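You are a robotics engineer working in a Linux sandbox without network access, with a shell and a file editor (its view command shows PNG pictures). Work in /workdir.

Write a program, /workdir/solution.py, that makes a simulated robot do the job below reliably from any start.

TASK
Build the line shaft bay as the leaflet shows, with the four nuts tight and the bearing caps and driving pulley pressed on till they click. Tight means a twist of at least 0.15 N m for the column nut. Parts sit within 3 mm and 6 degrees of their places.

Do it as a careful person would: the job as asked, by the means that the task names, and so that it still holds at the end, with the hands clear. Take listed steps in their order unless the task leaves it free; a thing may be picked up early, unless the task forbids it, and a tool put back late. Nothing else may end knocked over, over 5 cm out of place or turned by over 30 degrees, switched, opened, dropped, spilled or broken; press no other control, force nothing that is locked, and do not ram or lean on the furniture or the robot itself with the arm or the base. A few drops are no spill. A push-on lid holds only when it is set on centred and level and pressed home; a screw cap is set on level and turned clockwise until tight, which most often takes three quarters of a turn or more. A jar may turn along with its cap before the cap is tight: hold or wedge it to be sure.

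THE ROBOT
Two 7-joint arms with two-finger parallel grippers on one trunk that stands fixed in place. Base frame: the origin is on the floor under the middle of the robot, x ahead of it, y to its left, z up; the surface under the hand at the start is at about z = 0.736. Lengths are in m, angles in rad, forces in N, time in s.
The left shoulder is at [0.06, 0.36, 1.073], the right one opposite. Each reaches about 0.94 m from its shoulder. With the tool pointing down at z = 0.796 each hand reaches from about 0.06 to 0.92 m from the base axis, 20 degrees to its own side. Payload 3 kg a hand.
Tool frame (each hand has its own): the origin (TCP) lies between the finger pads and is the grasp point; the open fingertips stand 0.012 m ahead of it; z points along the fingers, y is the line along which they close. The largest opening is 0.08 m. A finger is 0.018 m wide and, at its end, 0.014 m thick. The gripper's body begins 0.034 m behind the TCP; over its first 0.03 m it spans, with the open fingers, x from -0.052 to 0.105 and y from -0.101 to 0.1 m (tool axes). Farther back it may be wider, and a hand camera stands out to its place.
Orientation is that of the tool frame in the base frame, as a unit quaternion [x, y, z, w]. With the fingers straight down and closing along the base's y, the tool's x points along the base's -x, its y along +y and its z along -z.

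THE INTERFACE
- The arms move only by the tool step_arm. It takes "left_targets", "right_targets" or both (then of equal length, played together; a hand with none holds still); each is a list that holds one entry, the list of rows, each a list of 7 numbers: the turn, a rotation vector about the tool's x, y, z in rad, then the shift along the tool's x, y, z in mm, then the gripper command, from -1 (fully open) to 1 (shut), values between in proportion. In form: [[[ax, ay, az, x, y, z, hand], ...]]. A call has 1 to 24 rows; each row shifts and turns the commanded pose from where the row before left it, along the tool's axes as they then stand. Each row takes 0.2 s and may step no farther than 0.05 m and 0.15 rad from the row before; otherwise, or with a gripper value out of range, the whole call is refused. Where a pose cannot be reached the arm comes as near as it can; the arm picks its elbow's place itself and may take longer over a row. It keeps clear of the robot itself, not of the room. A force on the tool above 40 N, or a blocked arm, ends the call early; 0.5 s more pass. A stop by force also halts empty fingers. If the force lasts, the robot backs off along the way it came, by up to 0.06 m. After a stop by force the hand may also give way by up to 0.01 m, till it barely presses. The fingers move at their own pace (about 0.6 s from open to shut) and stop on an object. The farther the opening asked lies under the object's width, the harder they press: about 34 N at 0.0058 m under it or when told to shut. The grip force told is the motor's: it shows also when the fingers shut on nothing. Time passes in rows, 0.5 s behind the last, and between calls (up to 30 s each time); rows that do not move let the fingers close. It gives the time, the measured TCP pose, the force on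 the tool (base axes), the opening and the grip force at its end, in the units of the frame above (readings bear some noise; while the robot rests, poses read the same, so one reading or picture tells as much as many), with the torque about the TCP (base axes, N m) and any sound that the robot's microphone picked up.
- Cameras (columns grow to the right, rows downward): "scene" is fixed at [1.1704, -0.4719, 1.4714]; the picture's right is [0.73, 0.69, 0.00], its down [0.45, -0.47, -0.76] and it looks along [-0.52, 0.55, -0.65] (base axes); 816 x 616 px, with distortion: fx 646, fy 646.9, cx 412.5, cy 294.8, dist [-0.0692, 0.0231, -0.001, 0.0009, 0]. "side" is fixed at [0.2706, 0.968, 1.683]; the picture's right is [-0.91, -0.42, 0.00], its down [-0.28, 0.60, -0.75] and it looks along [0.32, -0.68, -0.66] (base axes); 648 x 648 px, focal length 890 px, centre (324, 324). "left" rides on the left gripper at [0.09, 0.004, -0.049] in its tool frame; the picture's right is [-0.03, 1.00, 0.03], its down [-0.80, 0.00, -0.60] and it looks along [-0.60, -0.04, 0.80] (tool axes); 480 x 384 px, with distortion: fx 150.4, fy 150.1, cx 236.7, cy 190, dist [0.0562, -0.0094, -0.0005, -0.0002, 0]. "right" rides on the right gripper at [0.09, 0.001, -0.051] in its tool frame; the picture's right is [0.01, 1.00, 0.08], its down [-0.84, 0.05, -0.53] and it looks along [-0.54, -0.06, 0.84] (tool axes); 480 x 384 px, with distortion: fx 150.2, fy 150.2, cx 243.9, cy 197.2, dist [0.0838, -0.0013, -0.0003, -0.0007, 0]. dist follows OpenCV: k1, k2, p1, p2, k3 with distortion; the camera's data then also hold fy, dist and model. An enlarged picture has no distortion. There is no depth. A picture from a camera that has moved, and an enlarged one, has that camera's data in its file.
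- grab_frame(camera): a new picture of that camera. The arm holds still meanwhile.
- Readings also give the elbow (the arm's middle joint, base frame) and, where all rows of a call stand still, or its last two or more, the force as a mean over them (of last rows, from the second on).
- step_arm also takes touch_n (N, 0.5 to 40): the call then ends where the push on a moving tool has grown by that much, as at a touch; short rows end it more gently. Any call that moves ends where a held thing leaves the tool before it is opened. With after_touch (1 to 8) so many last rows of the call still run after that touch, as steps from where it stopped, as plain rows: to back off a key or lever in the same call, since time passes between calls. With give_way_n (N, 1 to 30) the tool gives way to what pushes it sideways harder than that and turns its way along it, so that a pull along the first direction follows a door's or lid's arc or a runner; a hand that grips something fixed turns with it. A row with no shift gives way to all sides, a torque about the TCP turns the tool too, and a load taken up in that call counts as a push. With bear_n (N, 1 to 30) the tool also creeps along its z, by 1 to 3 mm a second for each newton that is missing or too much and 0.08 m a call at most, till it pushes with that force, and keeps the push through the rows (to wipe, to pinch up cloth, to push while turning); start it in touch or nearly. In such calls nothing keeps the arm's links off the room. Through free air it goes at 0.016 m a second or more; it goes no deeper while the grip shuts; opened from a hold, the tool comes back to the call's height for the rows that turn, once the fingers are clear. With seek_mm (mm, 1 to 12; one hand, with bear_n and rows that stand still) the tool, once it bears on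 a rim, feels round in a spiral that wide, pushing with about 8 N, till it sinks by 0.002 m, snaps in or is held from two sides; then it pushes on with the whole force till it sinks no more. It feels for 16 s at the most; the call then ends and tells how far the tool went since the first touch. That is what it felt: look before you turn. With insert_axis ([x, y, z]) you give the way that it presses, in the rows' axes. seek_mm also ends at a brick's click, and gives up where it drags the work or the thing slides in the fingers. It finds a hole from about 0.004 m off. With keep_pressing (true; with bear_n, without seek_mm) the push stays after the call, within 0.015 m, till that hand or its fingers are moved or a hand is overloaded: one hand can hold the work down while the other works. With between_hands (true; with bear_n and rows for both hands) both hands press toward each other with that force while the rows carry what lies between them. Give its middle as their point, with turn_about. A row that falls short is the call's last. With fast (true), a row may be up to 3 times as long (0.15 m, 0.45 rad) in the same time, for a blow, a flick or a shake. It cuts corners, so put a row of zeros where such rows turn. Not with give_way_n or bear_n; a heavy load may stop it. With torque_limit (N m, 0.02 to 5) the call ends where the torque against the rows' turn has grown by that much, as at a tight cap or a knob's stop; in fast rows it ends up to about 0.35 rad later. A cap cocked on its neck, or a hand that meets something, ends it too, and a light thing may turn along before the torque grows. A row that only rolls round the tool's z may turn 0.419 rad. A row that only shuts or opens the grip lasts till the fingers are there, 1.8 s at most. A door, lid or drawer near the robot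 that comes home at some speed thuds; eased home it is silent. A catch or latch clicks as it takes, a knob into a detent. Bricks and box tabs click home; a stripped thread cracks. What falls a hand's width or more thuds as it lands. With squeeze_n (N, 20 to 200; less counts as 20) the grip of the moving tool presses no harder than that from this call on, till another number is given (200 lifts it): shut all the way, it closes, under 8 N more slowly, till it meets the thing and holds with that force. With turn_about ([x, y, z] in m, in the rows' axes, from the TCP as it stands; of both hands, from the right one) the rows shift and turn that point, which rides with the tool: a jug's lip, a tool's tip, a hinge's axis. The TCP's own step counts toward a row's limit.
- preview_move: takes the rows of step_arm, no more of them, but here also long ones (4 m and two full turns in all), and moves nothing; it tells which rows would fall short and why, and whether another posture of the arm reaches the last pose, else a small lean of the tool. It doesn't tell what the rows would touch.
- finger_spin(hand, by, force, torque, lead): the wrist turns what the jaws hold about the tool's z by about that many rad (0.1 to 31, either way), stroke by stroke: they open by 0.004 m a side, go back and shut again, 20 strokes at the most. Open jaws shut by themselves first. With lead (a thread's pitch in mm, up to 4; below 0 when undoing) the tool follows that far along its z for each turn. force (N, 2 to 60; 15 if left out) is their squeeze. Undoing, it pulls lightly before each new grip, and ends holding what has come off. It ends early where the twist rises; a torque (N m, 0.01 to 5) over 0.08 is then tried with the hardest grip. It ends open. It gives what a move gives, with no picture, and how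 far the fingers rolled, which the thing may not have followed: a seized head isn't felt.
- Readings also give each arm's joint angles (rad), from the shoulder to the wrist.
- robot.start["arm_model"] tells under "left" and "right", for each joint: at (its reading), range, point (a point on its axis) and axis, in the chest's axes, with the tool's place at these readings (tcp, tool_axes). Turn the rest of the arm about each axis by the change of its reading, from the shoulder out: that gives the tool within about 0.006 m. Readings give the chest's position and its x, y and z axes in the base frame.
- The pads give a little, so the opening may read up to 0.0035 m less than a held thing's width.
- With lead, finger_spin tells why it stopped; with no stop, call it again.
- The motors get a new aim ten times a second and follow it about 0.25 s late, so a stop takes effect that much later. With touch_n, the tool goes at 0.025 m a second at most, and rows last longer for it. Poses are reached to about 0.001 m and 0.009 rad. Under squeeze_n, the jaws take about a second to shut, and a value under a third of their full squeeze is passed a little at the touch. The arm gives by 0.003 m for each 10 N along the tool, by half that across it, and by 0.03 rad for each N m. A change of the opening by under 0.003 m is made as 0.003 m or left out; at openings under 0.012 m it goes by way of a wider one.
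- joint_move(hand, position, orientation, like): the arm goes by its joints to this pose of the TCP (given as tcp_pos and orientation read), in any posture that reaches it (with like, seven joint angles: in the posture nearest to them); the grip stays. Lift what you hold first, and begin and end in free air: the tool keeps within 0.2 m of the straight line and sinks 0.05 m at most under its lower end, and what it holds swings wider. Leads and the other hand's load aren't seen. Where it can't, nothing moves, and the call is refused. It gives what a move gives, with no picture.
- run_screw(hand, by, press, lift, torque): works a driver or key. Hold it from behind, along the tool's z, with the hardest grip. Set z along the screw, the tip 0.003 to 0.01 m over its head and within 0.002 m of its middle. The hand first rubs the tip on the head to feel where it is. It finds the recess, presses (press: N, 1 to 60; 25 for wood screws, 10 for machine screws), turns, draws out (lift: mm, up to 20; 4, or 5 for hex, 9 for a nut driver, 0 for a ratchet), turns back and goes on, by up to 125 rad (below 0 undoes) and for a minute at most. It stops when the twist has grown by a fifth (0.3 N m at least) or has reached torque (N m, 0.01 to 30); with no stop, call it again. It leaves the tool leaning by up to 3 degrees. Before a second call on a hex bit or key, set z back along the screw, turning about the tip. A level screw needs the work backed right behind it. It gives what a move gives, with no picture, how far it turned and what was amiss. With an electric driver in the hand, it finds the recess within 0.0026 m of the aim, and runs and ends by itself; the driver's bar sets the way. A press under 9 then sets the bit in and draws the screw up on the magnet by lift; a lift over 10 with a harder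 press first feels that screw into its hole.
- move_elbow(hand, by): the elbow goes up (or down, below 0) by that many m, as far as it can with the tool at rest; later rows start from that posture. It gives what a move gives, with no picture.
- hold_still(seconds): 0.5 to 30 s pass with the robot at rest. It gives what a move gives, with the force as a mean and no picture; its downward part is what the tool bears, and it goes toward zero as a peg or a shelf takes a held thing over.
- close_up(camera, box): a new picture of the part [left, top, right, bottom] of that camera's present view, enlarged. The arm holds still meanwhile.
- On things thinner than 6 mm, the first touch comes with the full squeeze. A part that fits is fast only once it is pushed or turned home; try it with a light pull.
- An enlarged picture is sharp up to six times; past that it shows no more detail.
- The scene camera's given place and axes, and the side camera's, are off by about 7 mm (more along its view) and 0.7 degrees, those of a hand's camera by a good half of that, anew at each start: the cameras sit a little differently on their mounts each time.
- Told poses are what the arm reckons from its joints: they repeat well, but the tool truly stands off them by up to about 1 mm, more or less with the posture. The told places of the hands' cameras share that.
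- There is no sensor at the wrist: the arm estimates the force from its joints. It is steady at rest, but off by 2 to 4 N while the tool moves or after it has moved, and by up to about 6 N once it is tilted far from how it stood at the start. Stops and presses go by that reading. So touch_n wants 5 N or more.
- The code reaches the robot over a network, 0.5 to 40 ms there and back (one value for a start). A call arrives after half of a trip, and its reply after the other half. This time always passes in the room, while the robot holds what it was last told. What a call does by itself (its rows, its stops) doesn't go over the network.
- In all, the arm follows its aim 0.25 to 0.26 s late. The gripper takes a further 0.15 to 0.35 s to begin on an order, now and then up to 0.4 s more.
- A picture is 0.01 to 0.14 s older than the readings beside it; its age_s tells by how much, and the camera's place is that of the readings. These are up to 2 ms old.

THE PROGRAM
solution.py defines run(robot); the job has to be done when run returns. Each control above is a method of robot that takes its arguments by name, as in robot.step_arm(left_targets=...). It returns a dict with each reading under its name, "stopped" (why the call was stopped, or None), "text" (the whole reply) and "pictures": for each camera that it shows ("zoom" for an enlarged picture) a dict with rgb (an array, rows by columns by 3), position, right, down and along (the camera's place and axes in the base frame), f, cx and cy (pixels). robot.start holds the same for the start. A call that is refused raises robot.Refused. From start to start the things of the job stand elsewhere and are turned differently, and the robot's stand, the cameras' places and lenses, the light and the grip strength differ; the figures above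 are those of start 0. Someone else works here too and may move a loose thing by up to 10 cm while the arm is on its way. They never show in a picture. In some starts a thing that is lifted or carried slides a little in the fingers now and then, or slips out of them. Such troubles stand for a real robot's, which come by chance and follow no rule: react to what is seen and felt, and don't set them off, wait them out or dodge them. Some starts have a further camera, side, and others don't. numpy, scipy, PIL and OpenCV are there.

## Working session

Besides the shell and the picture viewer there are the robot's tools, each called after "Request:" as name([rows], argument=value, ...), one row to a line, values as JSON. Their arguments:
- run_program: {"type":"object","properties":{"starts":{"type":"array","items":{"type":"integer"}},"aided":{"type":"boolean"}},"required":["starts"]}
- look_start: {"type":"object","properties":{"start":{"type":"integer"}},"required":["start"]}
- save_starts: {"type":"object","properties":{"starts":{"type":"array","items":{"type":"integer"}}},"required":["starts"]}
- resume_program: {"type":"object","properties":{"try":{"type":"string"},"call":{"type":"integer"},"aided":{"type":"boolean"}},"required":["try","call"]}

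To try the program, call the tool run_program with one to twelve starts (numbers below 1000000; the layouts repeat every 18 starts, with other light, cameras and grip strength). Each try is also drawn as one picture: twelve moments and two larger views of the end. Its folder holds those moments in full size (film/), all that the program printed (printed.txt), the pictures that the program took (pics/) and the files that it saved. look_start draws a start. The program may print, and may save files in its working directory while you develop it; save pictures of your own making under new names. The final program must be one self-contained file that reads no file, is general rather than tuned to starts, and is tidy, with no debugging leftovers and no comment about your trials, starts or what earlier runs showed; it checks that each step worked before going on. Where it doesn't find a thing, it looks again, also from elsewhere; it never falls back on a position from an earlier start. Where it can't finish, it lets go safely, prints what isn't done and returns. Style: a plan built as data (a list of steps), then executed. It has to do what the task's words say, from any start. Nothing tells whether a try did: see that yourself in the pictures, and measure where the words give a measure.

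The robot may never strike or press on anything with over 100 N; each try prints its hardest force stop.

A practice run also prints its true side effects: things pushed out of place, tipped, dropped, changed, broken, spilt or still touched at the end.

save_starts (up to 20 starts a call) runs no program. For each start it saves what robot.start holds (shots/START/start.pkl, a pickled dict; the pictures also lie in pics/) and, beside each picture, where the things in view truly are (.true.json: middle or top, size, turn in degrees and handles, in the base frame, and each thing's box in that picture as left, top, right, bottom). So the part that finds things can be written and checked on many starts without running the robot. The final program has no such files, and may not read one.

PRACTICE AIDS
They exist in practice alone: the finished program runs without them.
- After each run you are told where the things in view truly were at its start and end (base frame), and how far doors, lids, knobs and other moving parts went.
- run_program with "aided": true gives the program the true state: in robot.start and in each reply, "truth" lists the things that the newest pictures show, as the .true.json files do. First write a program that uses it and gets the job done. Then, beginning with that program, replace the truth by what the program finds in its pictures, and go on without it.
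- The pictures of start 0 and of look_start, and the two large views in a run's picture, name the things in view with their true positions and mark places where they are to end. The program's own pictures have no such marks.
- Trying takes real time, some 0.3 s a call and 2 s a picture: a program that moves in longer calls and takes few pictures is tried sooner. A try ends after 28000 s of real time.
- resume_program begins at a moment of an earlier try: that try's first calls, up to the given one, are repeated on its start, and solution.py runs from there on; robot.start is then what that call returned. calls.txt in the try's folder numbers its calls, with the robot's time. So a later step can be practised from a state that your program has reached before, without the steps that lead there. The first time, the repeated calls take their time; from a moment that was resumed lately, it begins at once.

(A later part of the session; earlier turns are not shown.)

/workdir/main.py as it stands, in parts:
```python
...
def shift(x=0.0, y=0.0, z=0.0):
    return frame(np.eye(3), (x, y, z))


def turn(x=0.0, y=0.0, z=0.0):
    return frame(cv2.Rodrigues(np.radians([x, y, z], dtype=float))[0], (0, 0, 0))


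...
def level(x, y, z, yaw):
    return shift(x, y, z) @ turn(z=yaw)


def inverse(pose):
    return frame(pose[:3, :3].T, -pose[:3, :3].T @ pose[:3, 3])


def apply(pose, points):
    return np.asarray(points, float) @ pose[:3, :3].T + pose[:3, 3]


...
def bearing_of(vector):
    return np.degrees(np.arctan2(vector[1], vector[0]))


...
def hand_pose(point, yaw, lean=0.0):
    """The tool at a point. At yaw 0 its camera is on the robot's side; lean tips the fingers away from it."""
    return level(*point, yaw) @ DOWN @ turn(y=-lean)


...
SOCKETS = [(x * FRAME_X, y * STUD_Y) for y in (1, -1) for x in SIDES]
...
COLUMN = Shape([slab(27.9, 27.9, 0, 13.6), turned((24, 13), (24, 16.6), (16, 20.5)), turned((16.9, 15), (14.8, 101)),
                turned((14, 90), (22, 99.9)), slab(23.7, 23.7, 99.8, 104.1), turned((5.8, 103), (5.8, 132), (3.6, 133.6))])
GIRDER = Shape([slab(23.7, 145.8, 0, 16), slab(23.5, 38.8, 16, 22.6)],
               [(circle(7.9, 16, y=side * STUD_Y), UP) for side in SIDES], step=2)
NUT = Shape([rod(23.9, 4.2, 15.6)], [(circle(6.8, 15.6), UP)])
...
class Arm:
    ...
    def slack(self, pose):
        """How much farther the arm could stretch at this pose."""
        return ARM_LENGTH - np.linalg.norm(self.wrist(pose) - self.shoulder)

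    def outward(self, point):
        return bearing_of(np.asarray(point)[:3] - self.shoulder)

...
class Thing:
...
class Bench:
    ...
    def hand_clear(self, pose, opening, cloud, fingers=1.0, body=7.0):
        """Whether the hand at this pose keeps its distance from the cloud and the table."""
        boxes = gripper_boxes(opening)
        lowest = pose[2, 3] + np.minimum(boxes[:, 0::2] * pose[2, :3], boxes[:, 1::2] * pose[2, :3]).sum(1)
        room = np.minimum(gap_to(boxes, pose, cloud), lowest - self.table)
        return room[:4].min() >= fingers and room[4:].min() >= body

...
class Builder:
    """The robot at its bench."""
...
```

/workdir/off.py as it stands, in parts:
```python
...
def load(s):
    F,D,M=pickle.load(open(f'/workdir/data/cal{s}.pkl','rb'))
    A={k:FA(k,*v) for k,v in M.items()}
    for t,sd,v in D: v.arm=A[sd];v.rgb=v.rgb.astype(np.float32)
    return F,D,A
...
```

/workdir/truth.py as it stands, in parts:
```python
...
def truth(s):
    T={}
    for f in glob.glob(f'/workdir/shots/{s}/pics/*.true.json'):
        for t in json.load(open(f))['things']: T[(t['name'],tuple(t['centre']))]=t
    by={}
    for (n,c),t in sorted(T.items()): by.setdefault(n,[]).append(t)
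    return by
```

```bash
cd /workdir && cat src/30_vision.py src/35_chart.py
```

```text
# ---------------------------------------------------------------- pictures and edge fitting

class View:
    """An enlarged picture of a hand camera, with where the hand stood for it."""

    def __init__(self, picture, arm):
        self.arm, self.tool, self.gap = arm, arm.pose, arm.gap
        self.told = camera_pose(picture)
        self.focal, self.centre = picture["f"], np.array([picture["cx"], picture["cy"]])
        self.rgb = cv2.GaussianBlur(picture["rgb"].astype(np.float32), (0, 0), 0.8)
        self.size = np.array(self.rgb.shape[1::-1])

    @property
    def pose(self):
        return self.told @ nudge(self.arm.camera_error)

    def project(self, points):
        """Pixels of points that are given in the camera's frame."""
        return points[..., :2] / np.maximum(points[..., 2:], 1) * self.focal + self.centre

    def pixels(self, points):
        return self.project(apply(inverse(self.pose), points))

    def inside(self, pixels, border=3):
        return ((pixels > border) & (pixels < self.size - 1 - border)).all(-1)

    def on_plane(self, pixels, z):
        pose = self.pose
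        rays = np.c_[(pixels - self.centre) / self.focal, np.ones(len(pixels))] @ pose[:3, :3].T
        return pose[:3, 3] + rays * ((z - pose[2, 3]) / np.minimum(rays[:, 2:], -0.05))

    def behind_hand(self, points, margin=0.3):
        """For points in the base frame, whether the fingers or the hand's body hide them."""
        to_tool = inverse(self.tool)
        start, eye = apply(to_tool, points)[:, None], apply(to_tool, self.pose[:3, 3])
        boxes = gripper_boxes(self.gap)[:5]
        rate = eye - start + 1e-9
        a, b = (boxes[:, 0::2] - margin - start) / rate, (boxes[:, 1::2] + margin - start) / rate
        return (np.maximum(np.minimum(a, b).max(2), 0) < np.minimum(np.maximum(a, b).min(2), 1)).any(1)

    def channel(self, shape):
        """The picture in which a shape's edges show best."""
        if shape is not DECK:
            return self.rgb
        rgb = self.rgb / self.arm.white * self.arm.white.mean()
        return np.clip((rgb[..., :1] - rgb[..., 2:]) / (rgb.sum(2, keepdims=True) + 30) * 600, 30, 150).repeat(3, 2)

    def edges(self, shape, pose, others=(), of_hand=False):
        """The edge points of a shape (in its own frame) that show here, with pixels, normals and weights."""
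        eye = self.pose[:3, 3]
        points, directions, weights = shape.edges(apply(inverse(pose), eye))
        world = apply(pose, points)
        keep = self.inside(self.pixels(world))
        if not of_hand:
            keep &= ~self.behind_hand(world)
        for other, other_pose in others:
            to_other = inverse(other_pose)
            keep[keep] = ~other.hides(apply(to_other, world[keep]), apply(to_other, eye))
        pixels = self.pixels(world[keep])
        along = self.pixels(apply(pose, points[keep] + 0.1 * directions[keep])) - pixels
        normals = along[:, ::-1] * (1, -1) / (np.linalg.norm(along, axis=1, keepdims=True) + 1e-9)
        return points[keep], pixels, normals, weights[keep]


def camera_pose(picture):
    axes = Rotation.from_matrix(np.array([picture["right"], picture["down"], picture["along"]]).T).as_matrix()
    return frame(axes, np.array(picture["position"]) * 1000)


def sample(image, pixels):
    pixels = pixels.astype(np.float32)
    return cv2.remap(image, pixels[..., 0], pixels[..., 1], cv2.INTER_LINEAR, borderMode=cv2.BORDER_REPLICATE)


def nearest_edges(image, pixels, normals, reach):
    """How far along each normal the likeliest edge lies, and how clear it is (0 to 1)."""
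    steps = np.arange(-int(reach) - 2, int(reach) + 3)
    across = pixels[:, None] + normals[:, None] * steps[:, None]
    along = normals[:, None, ::-1] * (1, -1)
    profile = sum(sample(image, across + along * k) for k in range(-2, 3)) / 5
    slope = np.linalg.norm(profile[:, 2:] - profile[:, :-2], axis=2) / 2
    inner = slope[:, 1:-1]
    peaks = (inner >= slope[:, :-2]) & (inner > slope[:, 2:]) & (inner > 1.2)
    best = (peaks * inner / (inner + 6) * np.exp(-(steps[2:-2] / reach) ** 2)).argmax(1)
    rows = np.arange(len(best))
    a, b, c = (slope[rows, best + k] for k in range(3))
    offsets = steps[2:-2][best] + np.clip((a - c) / (2 * np.minimum(a - 2 * b + c, -1e-6)), -0.5, 0.5)
    return offsets, peaks[rows, best] * b * b / (b * b + 9)


@dataclass
class Sight:
    """One shape in one view; place(x) gives the camera's pose and the shape's for the unknowns x."""
    view: View
    shape: Shape
    place: object
    others: list = ()
    of_hand: bool = False


def adjust(sights, spread, reaches):
    """Fit unknowns (zero, give or take spread) so that the model edges meet those of the pictures.

    Returns the unknowns, the share of the edges that were met, and the length of edge in view.
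    """
    spread = np.asarray(spread, float)
    free = np.flatnonzero(spread)
    x, met, length = np.zeros(len(spread)), 0.0, 0.0
    images = [sight.view.channel(sight.shape) for sight in sights]
    for reach in reaches:
        slopes, offsets, clearness, weights, tolerances = [], [], [], [], []
        for sight, image in zip(sights, images):
            view = sight.view
            camera, pose = sight.place(x)
            points, pixels, normals, weight = view.edges(sight.shape, view.pose @ inverse(camera) @ pose,
                                                         sight.others, sight.of_hand)
            if len(points) < 4:
                continue
            scale = view.focal / np.median(apply(inverse(camera) @ pose, points)[:, 2])
            offset, clear = nearest_edges(image, pixels, normals, np.clip(reach * scale, 2, 40))
            columns = []
            for k in free:
                camera, pose = sight.place(x + 0.01 * (np.arange(len(x)) == k))
                columns.append(((view.project(apply(inverse(camera) @ pose, points)) - pixels) * normals).sum(1) / 0.01)
            slopes.append(np.array(columns).T)
            offsets.append(offset)
            clearness.append(clear)
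            weights.append(weight)
            tolerances.append(np.full((len(points), 2), (max(0.5, reach * scale / 4), max(1.0, 0.3 * scale))))
        if not slopes:
            return x, 0.0, 0.0
        slope, offset, clear, weight, tolerance = map(np.concatenate, (slopes, offsets, clearness, weights, tolerances))
        prior, step = 1 / spread[free] ** 2, np.zeros(len(free))
        for _ in range(6):
            trust = 0.1 * weight * clear / tolerance[:, 0] ** 2 / (1 + ((offset - slope @ step) / tolerance[:, 0]) ** 2)
            step = np.linalg.solve((slope.T * trust) @ slope + np.diag(prior), (slope.T * trust) @ offset - prior * x[free])
        x[free] += step
        length = weight.sum()
        met = (weight * clear * (np.abs(offset - slope @ step) < tolerance[:, 1])).sum() / length
    return x, met, length


FINE = (1.5, 1.0, 0.7, 0.5, 0.5)
WIDE = (5, 4, 3, 2) + FINE


def fit(shape, pose, views, spread, others=(), reaches=FINE, axes=None):
    """Refine a shape's pose by shifts and turns in the frame `axes`; returns it with the share of edges met."""
    axes = shift(*pose[:3, 3]) if axes is None else axes
    local = inverse(axes) @ pose

    def placer(camera):
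        return lambda x: (camera, axes @ nudge(x) @ local)

    x, met, length = adjust([Sight(view, shape, placer(view.pose), others) for view in views], spread, reaches)
    return axes @ nudge(x) @ local, met * min(1, length / 25)


def edge_maps(image, blur):
    """How clear an edge there is at each pixel, for each of eight directions."""
    image = cv2.GaussianBlur(image, (0, 0), max(0.5, 0.25 * blur))
    dx, dy = cv2.Sobel(image, -1, 1, 0, scale=1 / 8), cv2.Sobel(image, -1, 0, 1, scale=1 / 8)
    maps = []
    for angle in np.arange(8) * np.pi / 8:
        slope = np.linalg.norm(dx * np.cos(angle) + dy * np.sin(angle), axis=2)
        slope = np.maximum(slope - 0.7 * np.linalg.norm(dy * np.cos(angle) - dx * np.sin(angle), axis=2), 0)
        maps.append(cv2.GaussianBlur(slope / (slope + 4), (0, 0), max(0.5, 0.4 * blur)))
    return np.pad(np.array(maps), ((0, 0), (1, 1), (1, 1)))


def search(shape, poses, views, span, step=1.0, others=(), plane=np.eye(3)[:2], keep=3, of_hand=False):
    """Try the poses, each shifted up to span along the plane's two directions; returns the best few."""
    anchor = apply(poses[0], shape.middle)
    maps = [edge_maps(view.channel(shape), step * view.focal / np.linalg.norm(anchor - view.pose[:3, 3]))
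            for view in views]
    ticks = np.arange(-span, span + step / 2, step)
    shifts = np.array(list(itertools.product(ticks, ticks))) @ plane
    found = []
    for pose in poses:
        scores, total = np.zeros(len(shifts)), 1.0
        for view, clearness in zip(views, maps):
            points, _, normals, weights = view.edges(shape, pose, others, of_hand)
            thin = slice(None, None, 1 + len(points) // 160)
            bins = (np.arctan2(normals[thin, 1], normals[thin, 0]) * 8 / np.pi).round().astype(int) % 8
            to_camera = inverse(view.pose)
            pixels = view.project(apply(to_camera @ pose, points[thin]) + (shifts @ to_camera[:3, :3].T)[:, None])
            pixels = np.clip(pixels.round().astype(int) + 1, 0, view.size + 1)
            scores += clearness[bins, pixels[..., 1], pixels[..., 0]] @ weights[thin]
            total += weights[thin].sum()
        found.append((scores.max() / total, shift(*shifts[scores.argmax()]) @ pose))
    return [pose for _, pose in sorted(found, key=lambda entry: -entry[0])[:keep]]


def calibrate(arm, pad_views, floor_views=(), floor=np.eye(4), reaches=FINE):
    """Correct where the camera sits on the hand; returns the floor's pose and the share of edges met."""
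    error = arm.camera_error.copy()

    def placer(view, place):
        return lambda x: (view.told @ nudge(error + x[:6]), place(view, x))

    sights = [Sight(view, pad_shape(view.gap), placer(view, lambda view, x: view.tool), of_hand=True)
              for view in pad_views]
    sights += [Sight(view, DECK, placer(view, lambda view, x: floor @ nudge(x[6:]))) for view in floor_views]
    x, met, _ = adjust(sights, (2, 2, 3, 0.5, 0.5, 0.5, 8, 8, 8, 0, 0, 2), reaches)
    arm.camera_error = error + x[:6]
    return floor @ nudge(x[6:]), met


def calibrate_on_pads(arm, views):
    """A first place for the camera, from two pictures of the open pads and two of the half-shut ones."""
    view, trials = views[0], []
    eye = view.pose[:3, 3]
    ray = (view.tool[:3, 3] - eye) / np.linalg.norm(view.tool[:3, 3] - eye)
    across = np.array([view.tool[:3, 1], np.cross(ray, view.tool[:3, 1])])
    depths = [shift(*ray * depth) @ view.tool for depth in np.arange(-18, 19, 1.5)]
    for pose in search(pad_shape(view.gap), depths, views[:2], 12, 0.6, plane=across, of_hand=True):
        arm.camera_error = np.r_[view.told[:3, :3].T @ (view.tool - pose)[:3, 3], 0, 0, 0]
        trials.append((calibrate(arm, views)[1], arm.camera_error))
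    met, arm.camera_error = max(trials, key=lambda trial: trial[0])
    return met


# ---------------------------------------------------------------- colours and the chart of the table

CELL = 4.0
CELLS = np.stack(np.meshgrid(np.arange(340, 1160, CELL), np.arange(-820, 820, CELL), indexing="ij"), -1)


def table_white(views, table):
    """The colour of the table's cloth in these views."""
    points = np.array([(x, y, table) for x in range(580, 900, 10) for y in range(-500, 500, 10)], float)
    colours = []
    for view in views:
        pixels = view.pixels(points)
        colours.append(sample(view.rgb, pixels[view.inside(pixels) & ~view.behind_hand(points, 3)][None])[0])
    colours = np.vstack(colours)
    return np.median(colours[colours.min(1) >= np.percentile(colours.min(1), 65)], axis=0)


def colour_masks(view):
    """Which pixels have which of the kit's colours, judged against the table's white."""
    rgb = view.rgb / view.arm.white
    value = rgb.max(2)
    pale = (value - rgb.min(2)) < 0.2 * value
    bright = np.percentile(value[pale], 80) if pale.mean() > 0.05 else 1.0
    hue, saturation, value = cv2.split(cv2.cvtColor((rgb / bright).astype(np.float32), cv2.COLOR_RGB2HSV))
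    masks = {"table": (saturation < 0.17) & (value > 0.45),
             "green": (hue > 75) & (hue < 175) & (saturation > 0.2),
             "blue": (hue > 180) & (hue < 250) & (saturation > 0.25),
             "warm": ((hue < 70) | (hue > 330)) & (saturation > 0.2),
             "black": (value < 0.45) & (saturation < 0.4)}
    return {**masks, "any": ~masks["table"]}


def chart(views, z):
    """For each colour and each cell of the plane at height z, the share of the views that show it there."""
    points = np.dstack([CELLS, np.full(CELLS.shape[:2], z)])
    seen, totals = 0, {}
    for view in views:
        pixels, rays = view.pixels(points), points - view.pose[:3, 3]
        visible = view.inside(pixels) & (np.hypot(rays[..., 0], rays[..., 1]) < -1.7 * rays[..., 2])
        visible[visible] = ~view.behind_hand(points[visible], 3)
        seen = seen + visible
        for colour, mask in colour_masks(view).items():
            totals[colour] = totals.get(colour, 0) + sample(mask.astype(np.float32), pixels) * visible
    return {colour: total / np.maximum(seen, 1) for colour, total in totals.items()}


def cells_of(points):
    return np.clip(((points[:, :2] - CELLS[0, 0]) / CELL).round().astype(np.int32), 0, np.array(CELLS.shape[:2]) - 1)


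def grown(mask, margin):
    """A mask of cells, widened by a margin (or narrowed, if it is below zero)."""
    if margin < 0:
        return ~grown(~mask, -margin)
    return cv2.distanceTransform((~mask).astype(np.uint8), cv2.DIST_L2, 5) * CELL <= margin


def covered(clouds):
    """The cells under the convex outlines of the clouds."""
    mask = np.zeros(CELLS.shape[:2], np.uint8)
    for cloud in clouds:
        cv2.fillConvexPoly(mask, cv2.convexHull(np.ascontiguousarray(cells_of(cloud)[:, ::-1])), 1)
    return mask > 0


@dataclass
class Patch:
    """A connected group of cells, with the smallest rectangle round it."""
    points: np.ndarray
    centre: np.ndarray
    length: float
    width: float
    yaw: float


def patches(mask, least):
    """The patches of a mask that cover at least an area, the largest first."""
    count, labels = cv2.connectedComponents(mask.astype(np.uint8))
    found = []
    for label in np.flatnonzero(np.bincount(labels.ravel(), minlength=count)[1:] * CELL ** 2 >= least) + 1:
        points = CELLS[labels == label]
        centre, sides, yaw = cv2.minAreaRect(points.astype(np.float32))
        found.append(Patch(points, np.array(centre), max(sides) + CELL, min(sides) + CELL,
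                           yaw + 90 * (sides[1] > sides[0])))
    return sorted(found, key=lambda patch: -len(patch.points))
```

```bash
cd /workdir && cat src/40_arm.py src/50_bench.py
```

```text
# ---------------------------------------------------------------- the arms

OPEN, SHUT = 80.0, 0.0
ARM_LENGTH, WRIST_OFFSET, HAND_LENGTH = 719.4, 88.0, 207.0


class Arm:
    """One arm with its gripper and its camera."""

    def __init__(self, rig, side):
        self.rig, self.side = rig, side
        self.sign = 1 if side == "left" else -1
        start = rig.robot.start
        self.shoulder = 1000 * (np.array(start["chest position"]) + start["arm_model"][side]["point"][0])
        self.lens = start["pictures"][side]
        self.mount = inverse(self.pose) @ camera_pose(self.lens)
        self.camera_error = np.zeros(6)
        self.white = np.ones(3, np.float32)
        self.opening = OPEN
        self.settled = True
        self.held, self.grasp = None, None

    # readings

    def reading(self, name):
        return self.rig.readings[f"{self.side}_{name}"]

    @property
    def pose(self):
        return frame(Rotation.from_quat(self.reading("orientation")).as_matrix(), 1000 * np.array(self.reading("tcp_pos")))

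    @property
    def gap(self):
        return 1000 * self.reading("finger_gap")

    @property
    def force(self):
        return np.array(self.reading("contact_force"))

    # reach

    def wrist(self, pose):
        flange = pose[:3, 3] - HAND_LENGTH * pose[:3, 2]
        inward = self.shoulder - flange
        inward -= pose[:3, 2] * (inward @ pose[:3, 2])
        return flange + WRIST_OFFSET * inward / np.linalg.norm(inward)

    def slack(self, pose):
        """How much farther the arm could stretch at this pose."""
        return ARM_LENGTH - np.linalg.norm(self.wrist(pose) - self.shoulder)

    def outward(self, point):
        return bearing_of(np.asarray(point)[:3] - self.shoulder)

    def roll(self, pose):
        """The last joint's angle, about; it runs from -209 to 119 degrees."""
        return wrap(self.sign * (hand_yaw(pose) - self.outward(self.wrist(pose))) + 45) - 45

    def reaches(self, pose, slack=10):
        return self.slack(pose) >= slack and -190 < self.roll(pose) < 104

    def drawn_in(self, pose, slack=4):
        """The pose, brought towards the shoulder as far as is needed to reach it."""
        for _ in range(6):
            lack = slack - self.slack(pose)
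            if lack < 0.05:
                break
            pose = turn(z=self.outward(pose[:3, 3])) @ shift(-lack) @ turn(z=-self.outward(pose[:3, 3])) @ pose
        return pose

    # moves

    def rows(self, poses, step):
        """Rows that lead from where the tool is through the poses."""
        rows, here, grip = [], self.pose, 1 - self.opening / 40
        for pose in poses:
            count = int(np.ceil(max(distance(here, pose) / step, angle_between(here, pose) / 8, 0.01)))
            stops = [blend(here, pose, k / count) for k in range(count + 1)]
            for a, b in zip(stops, stops[1:]):
                rows.append([*np.radians(turn_between(a, b)), *apply(inverse(a), b[:3, 3]), grip])
            here = pose
        return [[float(value) for value in row] for row in rows]

    def move(self, *poses, step=40.0, **options):
        """Go straight through the poses; returns why the arm stopped early, or None."""
        rows = self.rows(poses, step)
        self.settled = False
        for first in range(0, len(rows), 24):
            stopped = self.rig.call("step_arm", **{f"{self.side}_targets": [rows[first:first + 24]]}, **options)["stopped"]
            if stopped:
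                break
        return stopped

    def sweep(self, start, goal):
        """Poses from start to goal that turn the wrist the way round that its range allows."""
        yaw = hand_yaw(start)
        swing = (self.sign * (self.roll(goal) - self.roll(start))
                 + wrap(self.outward(self.wrist(goal)) - self.outward(self.wrist(start))))
        first, last = (frame(turn(z=-angle)[:3, :3] @ pose[:3, :3], pose[:3, 3])
                       for pose, angle in ((start, yaw), (goal, yaw + swing)))
        count = int(max(distance(start, goal) / 36, (abs(swing) + angle_between(first, last)) / 7.5)) + 1
        poses = [blend(first, last, k / count) for k in range(count + 1)]
        return [self.drawn_in(frame(turn(z=yaw + swing * k / count)[:3, :3] @ pose[:3, :3], pose[:3, 3]))
                for k, pose in enumerate(poses)]

    def arrive(self, pose, within=0.25):
        """Go to a pose nearby and take out what the joints' friction leaves over."""
        for _ in range(4):
            self.move(pose, step=10)
            self.settle()
            if distance(self.pose, pose) < within:
                break

    def set_fingers(self, opening, **options):
        self.opening = float(np.clip(opening, SHUT, OPEN))
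        self.move(self.pose, **options)

    def settle(self):
        if not self.settled:
            self.rig.call("hold_still", seconds=0.5)
            self.settled = True

    # pictures

    def camera_at(self, pose):
        return pose @ self.mount @ nudge(self.camera_error)

    def raw_pixels(self, points, pose):
        lens = self.lens
        local = apply(inverse(self.camera_at(pose)), points)
        local[:, 2] = np.maximum(local[:, 2], 0.4 * np.linalg.norm(local[:, :2], axis=1))
        matrix = np.array([[lens["f"], 0, lens["cx"]], [0, lens.get("fy", lens["f"]), lens["cy"]], [0, 0, 1]], float)
        bend = np.array(lens.get("dist", np.zeros(5)), float)
        return cv2.projectPoints(local[:, None], np.zeros(3), np.zeros(3), matrix, bend)[0][:, 0]

    def look(self, points=None):
        """An enlarged picture that just holds the points, or the whole view."""
        self.settle()
        size = np.array(self.lens["rgb"].shape[1::-1])
        low, high = np.zeros(2), size
        if points is not None:
            pixels = np.clip(self.raw_pixels(points, self.pose), 0, size)
            half = size / 2 * np.clip((1.1 * np.ptp(pixels, axis=0) / size).max(), 1 / 6, 1)
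            centre = np.clip((pixels.min(0) + pixels.max(0)) / 2, half, size - half)
            low, high = centre - half, centre + half
        reply = self.rig.call("close_up", camera=self.side, box=[int(round(value)) for value in (*low, *high)])
        return View(reply["pictures"]["zoom"], self)


class Rig:
    """The robot, its latest readings and the sounds heard so far."""

    def __init__(self, robot):
        self.robot, self.readings, self.sounds = robot, dict(robot.start), []
        self.arms = [Arm(self, "left"), Arm(self, "right")]

    def call(self, control, **arguments):
        reply = getattr(self.robot, control)(**arguments)
        self.readings.update(reply)
        if reply.get("heard"):
            self.sounds.append(str(reply["heard"]))
        return reply


# ---------------------------------------------------------------- the parts and the bench they lie on

def grips(width, tips, yaws, leans, x=0.0, cost=0.0):
    """Ways to take a part: fingertips at the height tips in its frame, for each yaw and lean of the hand."""
    return [Grip(hand_pose((x, 0, tips + 12 * np.cos(np.radians(lean)) + 9 * np.sin(np.radians(abs(lean)))), yaw, lean),
                 width, cost + abs(lean) * (1 if lean > 0 else 1.5))
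            for yaw in yaws for lean in leans]


@dataclass
class Grip:
    pose: np.ndarray
    width: float
    cost: float


@dataclass(eq=False)
class Kind:
    name: str
    shape: Shape
    colour: str
    period: float       # the turn about the vertical after which it looks the same; 0 if it is round
    depth: float        # how far it sinks into its seat
    grips: list
    rest: float = 0.0   # the height of its origin over the table
    rolls: tuple = (0,)

    @property
    def symmetries(self):
        return [turn(z=yaw) @ turn(x=roll) for yaw in np.arange(0, 360, self.period or 15) for roll in self.rolls]


AROUND, SQUARE, LENGTHWISE, CROSSWISE = range(0, 360, 15), (0, 90, 180, 270), (0, 180), (90, 270)
LEANS = (0, 10, -10, 20, -20, 30, -30)
ROLLS = (0, 10, -10, 20, -20, 30, -30)
KINDS = {kind.name: kind for kind in (
    Kind("column", COLUMN, "green", 90, 10.5,
         grips(24, 91.5, SQUARE, LEANS + (-40,)) + grips(6, 106, AROUND, LEANS + (40, -40, 50, -50, -60), cost=30)),
    Kind("girder", GIRDER, "black", 180, 30, grips(24, 2.5, CROSSWISE, LEANS)),
    Kind("nut", NUT, "brass", 0, 14, grips(24, 2.5, AROUND, LEANS)),
    Kind("bearing", BEARING, "brass", 180, 7, grips(32, 8.5, LENGTHWISE, LEANS) + grips(16, 8.5, CROSSWISE, LEANS, cost=15)),
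    Kind("shaft", SHAFT, "grey", 360, 20, grips(10, -10, LENGTHWISE, LEANS[:3], x=-11), rest=32.5, rolls=ROLLS),
    Kind("cap", CAP, "red", 180, 7.5, grips(33, 2, LENGTHWISE, LEANS) + grips(16, 3.5, CROSSWISE, LEANS, cost=25)),
    Kind("pulley", PULLEY, "blue", 180, 18, grips(52, -10.5, LENGTHWISE, LEANS), rest=30, rolls=ROLLS))}


@dataclass(eq=False)
class Thing:
    shape: Shape
    pose: np.ndarray
    kind: Kind = None
    seat: np.ndarray = None     # its place in the floor's frame, once it sits there

    @property
    def cloud(self):
        return apply(self.pose, self.shape.cloud)

    def surround(self, margin):
        """The corners of a box round it."""
        return apply(self.pose, box(*np.c_[self.shape.low - margin, self.shape.high + margin].ravel()))


def gap_to(boxes, pose, cloud):
    """For each box in the frame of pose, how far the nearest point of the cloud is from it."""
    local = apply(inverse(pose), cloud)
    local = local[((local > boxes[:, 0::2].min(0) - 30) & (local < boxes[:, 1::2].max(0) + 30)).all(1)][:, None]
    outside = np.maximum(np.maximum(boxes[:, 0::2] - local, local - boxes[:, 1::2]), 0)
    return np.sqrt((outside ** 2).sum(2).min(0, initial=900))


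@dataclass
class Transfer:
    """One way to bring a part from where it is to a goal."""
    cost: float
    arm: Arm
    grip: Grip
    goal: np.ndarray
    opening: float = OPEN


class Bench:
    """What is known of the table and of the things on it."""

    def __init__(self, arms):
        self.arms, self.table = arms, 740.0
        self.parts, self.fixtures = [], []
        self.floor = np.eye(4)
        self.spots = np.zeros((0, 2))

    def things(self, *without):
        held = [arm.held for arm in self.arms]
        things = [Thing(FLOOR, self.floor), Thing(DECK, self.floor)] + self.fixtures + self.parts
        return [thing for thing in things if thing not in without and thing not in held]

    def cloud(self, *without):
        return np.vstack([thing.cloud for thing in self.things(*without)])

    def hand_clear(self, pose, opening, cloud, fingers=1.0, body=7.0):
        """Whether the hand at this pose keeps its distance from the cloud and the table."""
        boxes = gripper_boxes(opening)
        lowest = pose[2, 3] + np.minimum(boxes[:, 0::2] * pose[2, :3], boxes[:, 1::2] * pose[2, :3]).sum(1)
        room = np.minimum(gap_to(boxes, pose, cloud), lowest - self.table)
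        return room[:4].min() >= fingers and room[4:].min() >= body

    def way_in(self, arm, pose, opening, cloud):
        """Whether the open hand can come straight down to this pose."""
        return all(self.hand_clear(shift(z=up) @ pose, opening, cloud) for up in (0, 15, 35, 60, 100, 150))

    def transfers(self, part, start, goals, upright=False):
        """The feasible ways to take the part from start to one of the goals, the best first."""
        ways = []
        for arm, grip in itertools.product(self.arms, part.kind.grips):
            take = start @ grip.pose
            if arm.reaches(take, 6) and not (upright and grip.pose[2, 2] > -0.999):
                for goal in goals:
                    put = goal @ grip.pose
                    if arm.reaches(put, 6):
                        strain = sum(max(0, 30 - arm.slack(pose)) + 0.04 * abs(arm.roll(pose) + 20) for pose in (take, put))
                        ways.append(Transfer(grip.cost + strain + np.degrees(np.arccos(min(1, goal[2, 2]))), arm, grip, goal))
        cloud, openings = self.cloud(part), {}
        for way in sorted(ways, key=lambda way: way.cost):
            key = way.arm, id(way.grip)
            if key not in openings:
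                openings[key] = next((way.grip.width + play for play in (22, 14, 7)
                                      if self.way_in(way.arm, start @ way.grip.pose, way.grip.width + play, cloud)), None)
            if openings[key] and self.way_in(way.arm, way.goal @ way.grip.pose, way.grip.width + 7, cloud):
                way.opening = openings[key]
                yield way

    def route(self, arm, goal):
        """The legs of the lowest way up, across and down that passes everything with room to spare."""
        cloud, start = self.cloud(), arm.pose
        lowest = max(start[2, 3], goal[2, 3], 0 if arm.held else self.table + 170)
        for height in lowest + np.arange(0, 300, 15):
            across = arm.sweep(*(shift(z=height - pose[2, 3]) @ pose for pose in (start, goal)))
            if all(self.hand_clear(pose, arm.gap, cloud, 12, 15) and self.load_clear(arm, pose, cloud) for pose in across):
                return [across[:1], across[1:], [arm.drawn_in(goal)]]
        raise Trouble("no free way for the hand")

    def load_clear(self, arm, pose, cloud):
        if not arm.held:
            return True
        shape = arm.held.shape
        return gap_to(np.c_[shape.low, shape.high].reshape(1, 6), pose @ arm.grasp, cloud)[0] >= 12
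```

```bash
cd /workdir && cat src/60_skills.py dev.py build.py off.py truth.py; cat solution.py; ls runs states data
```

```text
# ---------------------------------------------------------------- handling

def flat(pose, z=None):
    """The pose set level, and to a height if one is given."""
    return level(*pose[:2, 3], pose[2, 3] if z is None else z, bearing_of(pose[:3, 0]))


def best_fit(shape, poses, views, span, spread, others=(), step=1.0, **options):
    """Search round the poses in the last view, refine the best finds in all views and return the best."""
    finds = search(shape, poses, views[-1:], span, step, others, **options)
    return max((fit(shape, pose, views, spread, others) for pose in finds), key=lambda found: found[1])


class Builder:
    """The robot at its bench."""

    def __init__(self, robot):
        self.rig = Rig(robot)
        self.arms = self.rig.arms
        self.bench = Bench(self.arms)

    # getting about

    def home(self, arm):
        return hand_pose((400, arm.sign * 430, self.bench.table + 310), 0)

    def travel(self, arm, goal):
        """Bring a hand to a pose in free air, with the other one out of the way."""
        other = self.arms[arm is self.arms[0]]
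        if distance(other.pose, self.home(other)) > 5:
            self.go(other, self.home(other))
        self.go(arm, goal)

    def go(self, arm, goal):
        for leg in self.bench.route(arm, goal):
            if len(leg) > 1 or distance(arm.pose, leg[0]) > 0.5 or angle_between(arm.pose, leg[0]) > 0.5:
                self.glide(arm, *leg)

    def glide(self, arm, *poses, step=40.0):
        stopped = arm.move(*poses, step=step)
        if stopped:
            raise Trouble(f"the {arm.side} arm was stopped: {stopped}")

    # seeing

    def hiders(self, thing):
        """The shapes near a thing that may stand in front of it."""
        for arm in self.arms:
            if arm.held:
                arm.held.pose = arm.pose @ arm.grasp
        return [(other.shape, other.pose) for other in self.bench.parts
                if other is not thing and distance(other.pose, thing.pose) < 200]

    def calibrate(self, arm):
        self.travel(arm, hand_pose((560, arm.sign * 330, self.bench.table + 230), 0, -25))
        views = []
        for opening in (OPEN, 24):
            arm.set_fingers(opening)
            views += [arm.look(apply(arm.pose, box(-18, 18, side * (opening / 2 - 8), side * (opening / 2 + 18), -14, 18)))
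                      for side in SIDES]
        arm.set_fingers(OPEN)
        if calibrate_on_pads(arm, views) < 0.7:
            raise Trouble(f"the {arm.side} camera does not show the finger pads")
        return views

    def measure_floor(self, arm, pad_views):
        bench, views = self.bench, []
        for yaw in (-70, 0, 70):
            point = bench.floor[:3, 3] + (-40, 0, 220)
            self.travel(arm, hand_pose(point, 0.6 * arm.outward(point) + yaw))
            views.append(arm.look(apply(bench.floor, FLOOR.corners)))
        floor, met = calibrate(arm, pad_views, views, bench.floor, (10, 8, 6) + WIDE)
        bench.floor, bench.table = floor, floor[2, 3]

    def sight(self, arm, part, views, span):
        """Add a picture of a loose part to the views and correct its pose; returns whether it is there."""
        views.append(arm.look(part.surround(span + 4)))
        turns = (0,) if not part.kind.period else np.arange(-span, span + 1, 3) if span > 5 else (0,)
        spread = (2, 2, 1, 0, 0, 3 if part.kind.period else 0)
        pose, met = best_fit(part.shape, [part.pose @ turn(z=angle) for angle in turns], views, span, spread,
                             self.hiders(part))
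        if met > 0.4:
            part.pose = pose
        return met > 0.4

    def sight_held(self, arm):
        """Measure how the held part sits in the fingers."""
        part = arm.held
        arm.settle()
        part.pose = arm.pose @ arm.grasp
        view = arm.look(part.surround(8))
        spread = (1.5, 0.3, 0.6, 0.4, 2.5, 0.8)
        pose, met = fit(part.shape, part.pose, [view], spread, reaches=(2.5, 2) + FINE, axes=arm.pose)
        arm.grasp = inverse(arm.pose) @ pose
        return met

    def sight_seat(self, arm, supports, views):
        """Add pictures of the things that a part is to sit on; returns the floor's pose as they tell it."""
        floor = self.bench.floor
        if not supports:
            views.append((None, arm.look(apply(floor, FLOOR.corners))))
        views += [(thing, arm.look(thing.surround(5))) for thing in supports]

        def placer(view, thing):
            camera = view.pose
            return lambda x: (camera, floor @ nudge(x) @ (thing.seat if thing else np.eye(4)))

        sights = [Sight(view, thing.shape if thing else DECK, placer(view, thing), self.hiders(thing or Thing(DECK, floor)))
                  for thing, view in views]
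        x, met, _ = adjust(sights, (2, 2, 1.5, 0, 0, 0.5), (3, 2) + FINE)
        return floor @ nudge(x), met

    # taking and setting down

    def take(self, part, way):
        arm, grip, views = way.arm, way.grip, []
        self.travel(arm, shift(z=80) @ part.pose @ grip.pose)
        arm.set_fingers(way.opening)
        if not self.sight(arm, part, views, 9):
            raise Trouble(f"the {part.kind.name} is not where it was")
        self.glide(arm, shift(z=35) @ part.pose @ grip.pose)
        if not self.sight(arm, part, views, 3):
            raise Trouble(f"the {part.kind.name} is not where it was")
        arm.arrive(part.pose @ grip.pose, 0.5)
        arm.set_fingers(SHUT)
        arm.settle()
        if abs(arm.gap - grip.width + 1) > 3:
            raise Trouble(f"the fingers missed the {part.kind.name}")
        arm.held, arm.grasp = part, inverse(arm.pose) @ part.pose
        arm.grasp[1, 3] = 0
        self.glide(arm, shift(z=20) @ arm.pose, step=10)
        self.sight_held(arm)

    def hover(self, arm, seat, supports):
        """Bring the held part over its seat and line it up; returns the tool's pose with the part home."""
        depth, views = arm.held.kind.depth, []
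        self.travel(arm, shift(z=depth + 55) @ self.bench.floor @ seat @ inverse(arm.grasp))
        floor, _ = self.sight_seat(arm, supports, views)
        self.glide(arm, shift(z=depth + 10) @ floor @ seat @ inverse(arm.grasp), step=20)
        self.sight_held(arm)
        floor, _ = self.sight_seat(arm, supports, views)
        home = floor @ seat @ inverse(arm.grasp)
        arm.arrive(shift(z=depth + 2) @ home)
        return home

    def release(self, arm, seat):
        part, width = arm.held, arm.gap
        part.pose, part.seat, arm.held = self.bench.floor @ seat, seat, None
        arm.set_fingers(width + 8)
        self.glide(arm, arm.drawn_in(shift(z=45) @ arm.pose), step=15)


"""Development hooks: logging, overlay pictures, truth in place of the survey."""
import sys,os,pickle,time,inspect
sys.path.insert(0,'/workdir')
import main
from main import *
from truth import truth
np.set_printoptions(precision=2,suppress=True,linewidth=200)
LOG=open('log.txt','w');N=[0,0];T0=time.time()
def log(*a): print(*a,file=LOG,flush=True)
def start_no(): return int(os.getcwd().split('start')[-1].split('_')[0])
def p6(T): return np.r_[T[:3,3],Rotation.from_matrix(T[:3,:3]).as_rotvec(degrees=True)]
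def who(n=2):
    out=[];f=sys._getframe(n)
    while f and len(out)<3:
        nm=f.f_code.co_name
        if nm[0]!='<' and nm not in('best_fit','fit','move','glide','settle','w'): out.append(nm)
        f=f.f_back
    return '<'.join(out)
_call=Rig.call
def call(self,control,**kw):
    r=_call(self,control,**kw);N[0]+=1
    sd=kw.get('hand') or kw.get('camera') or ('left' if 'left_targets' in kw else 'right' if 'right_targets' in kw else getattr(self,'last','right'))
    self.last=sd
    if control not in('close_up','grab_frame'):
        a=self.arms[sd=='right'];e=0
        ex={k:v for k,v in kw.items() if 'targets' not in k}
        lines=[l for l in r['text'].splitlines() if not l.startswith(('left_','right_','t:','chest')) and 'joints allow' not in l]
        log(f"#{N[0]} t{r['t']:.0f} {control[:4]} {sd[0]} {who()} {ex or ''} p{a.pose[:3,3].round(1)} F{a.force.round(1)} g{a.gap:.1f}", ' | '.join(lines)[:300])
    return r
Rig.call=call
_adjust=main.adjust
def shape_name(sh): return next((k for k,v in vars(main).items() if v is sh),'PAD')
def adjust_(sights,spread,reaches):
    x,met,l=_adjust(sights,spread,reaches)
    if not DRAW[0]: return x,met,l
    N[1]+=1;os.makedirs('ov',exist_ok=True);ims=[]
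    for s in sights[-4:]:
        v=s.view;cam,pose=s.place(x);im=(255*(np.clip(v.rgb,0,255)/255)**.8).astype(np.uint8)
        _,px,_,_=v.edges(s.shape,v.pose@inverse(cam)@pose,s.others,s.of_hand)
        for q in px.round().astype(int): im[q[1],q[0]]=(0,255,0) if s.shape is not COLUMN else (255,0,255)
        ims.append(im)
    cv2.imwrite(f'ov/{N[1]:03d}.png',np.hstack(ims)[...,::-1])
    log(f"   fit{N[1]} {who()} {shape_name(sights[-1].shape)} met {met:.2f} len {l:.0f} x {x}")
    return x,met,l
DRAW=[True]
main.adjust=adjust_
def true_bench(B,s):
    T=truth(s%18);f=T['bay floor'][0];b=B.bench
    z=truth(s)['bay floor'][0]['foot_top_z'][0]*1000 if os.path.exists(f'/workdir/shots/{s}') else 741
    F=level(f['centre'][0]*1000,f['centre'][1]*1000,z,f['yaw'])
    if F[0,1]<0: F=F@turn(z=180)
    b.floor,b.table=F,z
    for n,k in (('bay column','column'),('bay girder','girder'),('column nut','nut'),('shaft bearing','bearing'),('line shaft','shaft'),('bearing cap','cap')):
        for t in T[n]:
            K=KINDS[k];b.parts.append(Thing(K.shape,level(t['centre'][0]*1000,t['centre'][1]*1000,z+K.rest,t['yaw']+90*(k=='shaft')),K))
    b.fixtures.append(Thing(LEAFLET,F@shift(0,150,0)))
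    for a in B.arms:
        px=a.lens['rgb'].reshape(-1,3).astype(np.float32);pale=px[(px.max(1)-px.min(1)<.3*px.max(1))&(px.max(1)>110)]
        a.white=np.median(pale,0)
def save(B,tag):
    st=dict(n=N[0],floor=B.bench.floor,table=B.bench.table,spots=B.bench.spots,
        parts=[(p.kind.name,p.pose,p.seat) for p in B.bench.parts],fix=[(shape_name(p.shape),p.pose) for p in B.bench.fixtures],
        arms=[dict(camera_error=a.camera_error,white=a.white,opening=a.opening,grasp=a.grasp,mount=a.mount,lens=a.lens,shoulder=a.shoulder,held=B.bench.parts.index(a.held) if a.held else None) for a in B.arms])
    os.makedirs('/workdir/states',exist_ok=True)
    pickle.dump(st,open(f'/workdir/states/{start_no()}_{tag}.pkl','wb'));log('== saved',tag,'call',N[0],'real',round(time.time()-T0))
def restore(robot,tag):
    st=pickle.load(open(f'/workdir/states/{start_no()}_{tag}.pkl','rb'));N[0]=st['n']
    s0=pickle.load(open('/workdir/shots/0/start.pkl','rb'))
    class R:
        start={**s0,**robot.start,'pictures':s0['pictures']}
        def __getattr__(s,k): return getattr(robot,k)
    B=Builder(R());b=B.bench;b.floor,b.table,b.spots=st['floor'],st['table'],st['spots']
    b.parts=[Thing(KINDS[k].shape,p,KINDS[k],s) for k,p,s in st['parts']];b.fixtures=[Thing(getattr(main,k),p) for k,p in st['fix']]
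    for a,d in zip(B.arms,st['arms']):
        vars(a).update(d);a.held=None if d['held'] is None else b.parts[d['held']]
    return B
import glob
open('/workdir/main.py','w').write(''.join(open(f).read() for f in sorted(glob.glob('/workdir/src/*.py'))).rstrip()+'\n')
import sys,pickle,time
sys.path.insert(0,'/workdir')
from main import *
from sheet import sheet
np.set_printoptions(precision=2,suppress=True,linewidth=160)
class FA:
    def __init__(s,side,mount,lens): s.side,s.mount,s.lens=side,mount,lens;s.camera_error=np.zeros(6);s.white=np.ones(3,np.float32)
def load(s):
    F,D,M=pickle.load(open(f'/workdir/data/cal{s}.pkl','rb'))
    A={k:FA(k,*v) for k,v in M.items()}
    for t,sd,v in D: v.arm=A[sd];v.rgb=v.rgb.astype(np.float32)
    return F,D,A
def draw(v,items=(),img=None,of_hand=False,k=1):
    im=np.clip(v.rgb if img is None else img,0,255).astype(np.uint8).copy()
    if k!=1: im=cv2.resize(im,None,fx=k,fy=k,interpolation=cv2.INTER_CUBIC)
    for sh,p in items:
        _,px,_,_=v.edges(sh,p,of_hand=of_hand)
        for q in ((px+.5)*k-.5).round().astype(int): im[q[1],q[0]]=(0,255,0)
    return im
def loadc(s):
    F,D,A=load(s);R=pickle.load(open('/workdir/data/calres.pkl','rb'));Fs={}
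    for sd,a in A.items(): a.camera_error,a.white,Fs[sd]=R[s,sd]
    return Fs,D,A
import json,glob
def truth(s):
    T={}
    for f in glob.glob(f'/workdir/shots/{s}/pics/*.true.json'):
        for t in json.load(open(f))['things']: T[(t['name'],tuple(t['centre']))]=t
    by={}
    for (n,c),t in sorted(T.items()): by.setdefault(n,[]).append(t)
    return by
import sys
sys.path.insert(0,'/workdir')
from dev import *
def run(robot):
    B=restore(robot,'caps');b=B.bench;L,R=B.arms;K=KINDS['pulley']
    B.travel(R,hand_pose((560,-340,b.table+230),0,-10));R.set_fingers(80)
    v=R.look();m=colour_masks(v)['blue'].astype(np.uint8);n,lab,st,ce=cv2.connectedComponentsWithStats(m)
    c=v.on_plane(ce[1+st[1:,4].argmax()][None],b.table+38)[0];log(c)
    p=Thing(PULLEY,level(*c[:2],b.table+30,0),K)
    v=R.look(apply(p.pose,slab(90,90,-30,30)))
    p.pose,met=best_fit(PULLEY,[p.pose@turn(z=y) for y in range(0,180,6)],[v],16,(3,3,1,0,0,5),step=1.5);log(p6(p.pose),met)
    b.parts.append(p)
    shaft=[q for q in b.parts if q.kind.name=='shaft'][0];caps=[q for q in b.parts if q.kind.name=='cap']
    # left hand backs the shaft
    seat=shift(SHAFT_X-105-8.7,0,SHAFT_Z+5)@hand_pose((0,0,0),0)
    log('reach',L.slack(b.floor@seat),L.roll(b.floor@seat))
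    B.travel(L,shift(z=60)@b.floor@shift(-25)@seat);L.set_fingers(0);views=[]
    fl,_=B.sight_seat(L,[shaft],views);L.move(fl@shift(-30,0,20)@seat);fl,_=B.sight_seat(L,[shaft],views)
    L.move(fl@shift(-8)@seat);L.arrive(fl@shift(-.5)@seat);L.look(apply(L.pose,slab(60,60,-20,20)))
    B.travel=B.go
    seatp=shift(SHAFT_X+PULLEY_X,0,SHAFT_Z)
    w=next(w for w in b.transfers(p,p.pose,[b.floor@shift(25)@seatp@S for S in K.symmetries]) if w.arm is R);log(w.cost,p6(w.grip.pose))
    seatp=shift(-25)@inverse(b.floor)@w.goal
    B.take(p,w);views=[]
    B.go(R,b.floor@shift(45,0,70)@seatp@inverse(R.grasp));fl,_=B.sight_seat(R,[shaft],views)
    R.move(fl@shift(30,0,38)@seatp@inverse(R.grasp));fl,_=B.sight_seat(R,[shaft],views);B.sight_held(R)
    home=fl@seatp@inverse(R.grasp);ax=fl[:3,0]
    R.move(shift(*ax*24)@home);R.arrive(shift(*ax*20)@home);save(B,'prepulley')
    def rep(): log('   R',fl[:3,:3].T@(R.pose-home)[:3,3],fl[:3,:3].T@R.force,'L',apply(inverse(fl),L.pose[:3,3]),fl[:3,:3].T@L.force,B.rig.sounds)
    R.move(shift(*ax*-21)@R.pose,step=3,touch_n=6);R.settle();rep();R.look(p.surround(15))
    for k in range(7):
        B.rig.call('step_arm',left_targets=[L.rows([shift(*ax*.8)@L.pose],5)],right_targets=[R.rows([shift(*ax*-.8)@R.pose],5)]);rep()
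        if B.rig.sounds: break
    R.settled=False;R.look(apply(R.pose,slab(60,60,-30,30)))
    R.set_fingers(62);rep();R.move(shift(z=50)@R.pose);L.move(shift(*ax*-8)@L.pose);L.move(shift(z=50)@L.pose)
    R.look(apply(fl@seatp,slab(60,70,-30,30)))
data:
cal0.pkl
cal12.pkl
cal21.pkl
cal6.pkl
calres.pkl

runs:
002_start14
003_start14
004_start14
005_start14
006_start14
008_start0
008_start12
008_start21
008_start6
009_start16
010_start16
011_start16
012_start16
013_start16
014_start16
015_start16

states:
16_cal.pkl
16_caps.pkl
16_cols.pkl
16_girders.pkl
16_nuts2.pkl
16_prepulley.pkl
16_shaft.pkl
```

View /workdir/start0/pics/000_scene.png

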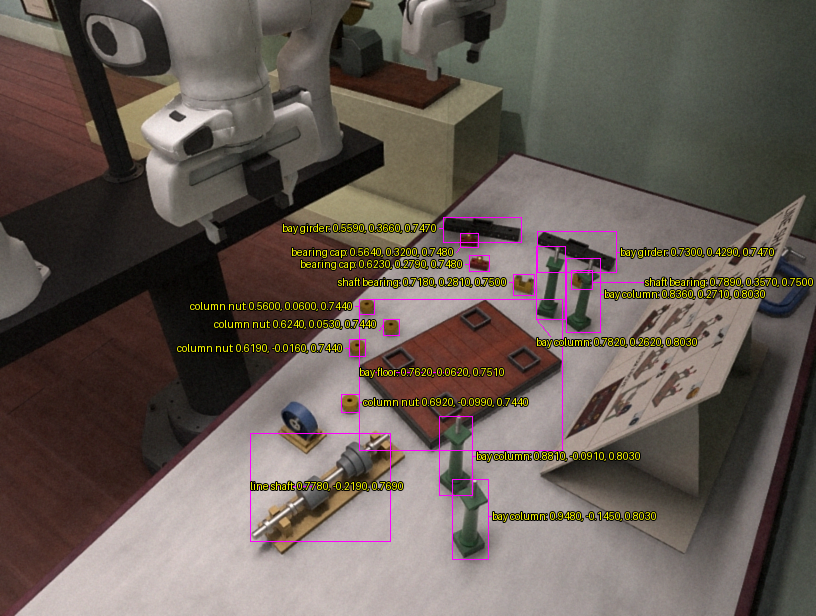

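```bash
cd /workdir && cat > t11.py <<'EOF'
import pickle
from main import *
from truth import truth
np.set_printoptions(precision=0,suppress=True,linewidth=200)
class R: pass
allp={}
for s in range(18):
    r=R();r.start=pickle.load(open(f'shots/{s}/start.pkl','rb'))
    B=Builder(r);b=B.bench
    T=truth(s);f=T['bay floor'][0];z=f['foot_top_z'][0]*1000
    F=level(f['centre'][0]*1000,f['centre'][1]*1000,z,f['yaw'])
    if F[0,1]<0: F=F@turn(z=180)
    b.floor,b.table=F,z
    for n,l in T.items():
        for t in l: allp.setdefault(n,[]).append(np.r_[np.array(t['centre'][:2])*1000,apply(inverse(F),np.array(t['centre'])*1000)[:2]])
    for x,y in SOCKETS:
        b.parts.append(Thing(COLUMN,F@shift(x,y,20)))
    for x in (-75,75): b.parts.append(Thing(GIRDER,F@shift(x,0,124)))
    out=[]
    for x,y in SOCKETS:
        cloud=b.cloud();best=[]
        for arm in B.arms:
            for lean in (0,-10,-20,-30,-40,10,20):
                p=apply(F,(x,y,140+2.5+12*np.cos(np.radians(lean))+9*np.sin(np.radians(abs(lean)))))
                run=mx=0
                for roll in range(-200,110,5):
                    pose=hand_pose(p,arm.outward(p)+arm.sign*roll,lean)
                    ok=arm.slack(pose)>10 and -203<arm.roll(pose)<110 and b.hand_clear(pose,32,cloud)
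                    run=run+5 if ok else 0;mx=max(mx,run-5)
                best.append((min(mx,180)-abs(lean)*.1,arm.side[0],lean))
        out.append(max(best))
        b.parts.append(Thing(NUT,F@shift(x,y,140)))
    print(s,F[:2,3],round(bearing_of(F[:3,0])+90),out)
for n,l in allp.items(): l=np.array(l);print(n,len(l),l.min(0),l.max(0))
EOF
python t11.py
```

```text
0 [762.  62.] -10 [(149.0, 'l', 10), (109.0, 'r', 10), (180.0, 'l', 0), (180.0, 'r', 0)]
1 [ 807. -135.] -16 [(66.0, 'r', -40), (180.0, 'r', 0), (180.0, 'r', 0), (180.0, 'r', 0)]
2 [790. 140.] 17 [(180.0, 'l', 0), (76.0, 'l', -40), (180.0, 'l', 0), (180.0, 'l', 0)]
3 [ 779. -114.] -10 [(76.0, 'r', -40), (180.0, 'r', 0), (180.0, 'r', 0), (180.0, 'r', 0)]
4 [784.  12.] 14 [(149.0, 'l', 10), (71.0, 'r', -40), (180.0, 'r', 0), (180.0, 'r', 0)]
5 [ 769. -215.] -7 [(159.0, 'r', 10), (180.0, 'r', 0), (180.0, 'r', 0), (180.0, 'r', 0)]
6 [751. -50.] 5 [(129.0, 'l', 10), (180.0, 'r', 0), (180.0, 'r', 0), (180.0, 'r', 0)]
7 [ 733. -265.] -24 [(180.0, 'r', 0), (180.0, 'r', 0), (180.0, 'r', 0), (180.0, 'r', 0)]
8 [774. 131.] 9 [(180.0, 'l', 0), (82.0, 'l', -30), (180.0, 'l', 0), (180.0, 'r', 0)]
9 [738. -60.] 10 [(180.0, 'l', 0), (180.0, 'r', 0), (180.0, 'r', 0), (180.0, 'r', 0)]
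10 [738. -98.] 1 [(139.0, 'r', 10), (180.0, 'r', 0), (180.0, 'r', 0), (180.0, 'r', 0)]
11 [745. -92.] 17 [(159.0, 'r', 10), (180.0, 'r', 0), (180.0, 'r', 0), (180.0, 'r', 0)]
12 [802. 139.] -4 [(109.0, 'l', 10), (76.0, 'l', -40), (180.0, 'l', 0), (180.0, 'l', 0)]
13 [ 750. -132.] 11 [(180.0, 'r', 0), (180.0, 'r', 0), (180.0, 'r', 0), (180.0, 'r', 0)]
14 [ 759. -131.] -4 [(109.0, 'r', 10), (180.0, 'r', 0), (180.0, 'r', 0), (180.0, 'r', 0)]
15 [ 717. -124.] -19 [(180.0, 'r', 0), (180.0, 'r', 0), (180.0, 'r', 0), (180.0, 'r', 0)]
16 [719. -96.] -3 [(180.0, 'r', 0), (180.0, 'r', 0), (180.0, 'r', 0), (180.0, 'r', 0)]
17 [ 717. -168.] 0 [(180.0, 'r', 0), (180.0, 'r', 0), (180.0, 'r', 0), (180.0, 'r', 0)]
bay column 72 [ 730. -503. -358.  -40.] [958. 447. 340. 220.]
bay floor 18 [ 717. -265.   -0.   -0.] [807. 140.   0.   0.]
bay girder 36 [ 514.   88. -497. -255.] [ 875.  614. -244.  183.]
bearing cap 36 [ 562.  -14. -333. -240.] [832. 458. -48.  76.]
column nut 72 [ 527. -282. -191. -261.] [754. 247. 184. -36.]
line shaft 18 [ 629. -583.  257. -132.] [ 826. -127.  346.   65.]
shaft bearing 36 [ 513.  -46. -316. -289.] [859. 360. -61. 170.]
```

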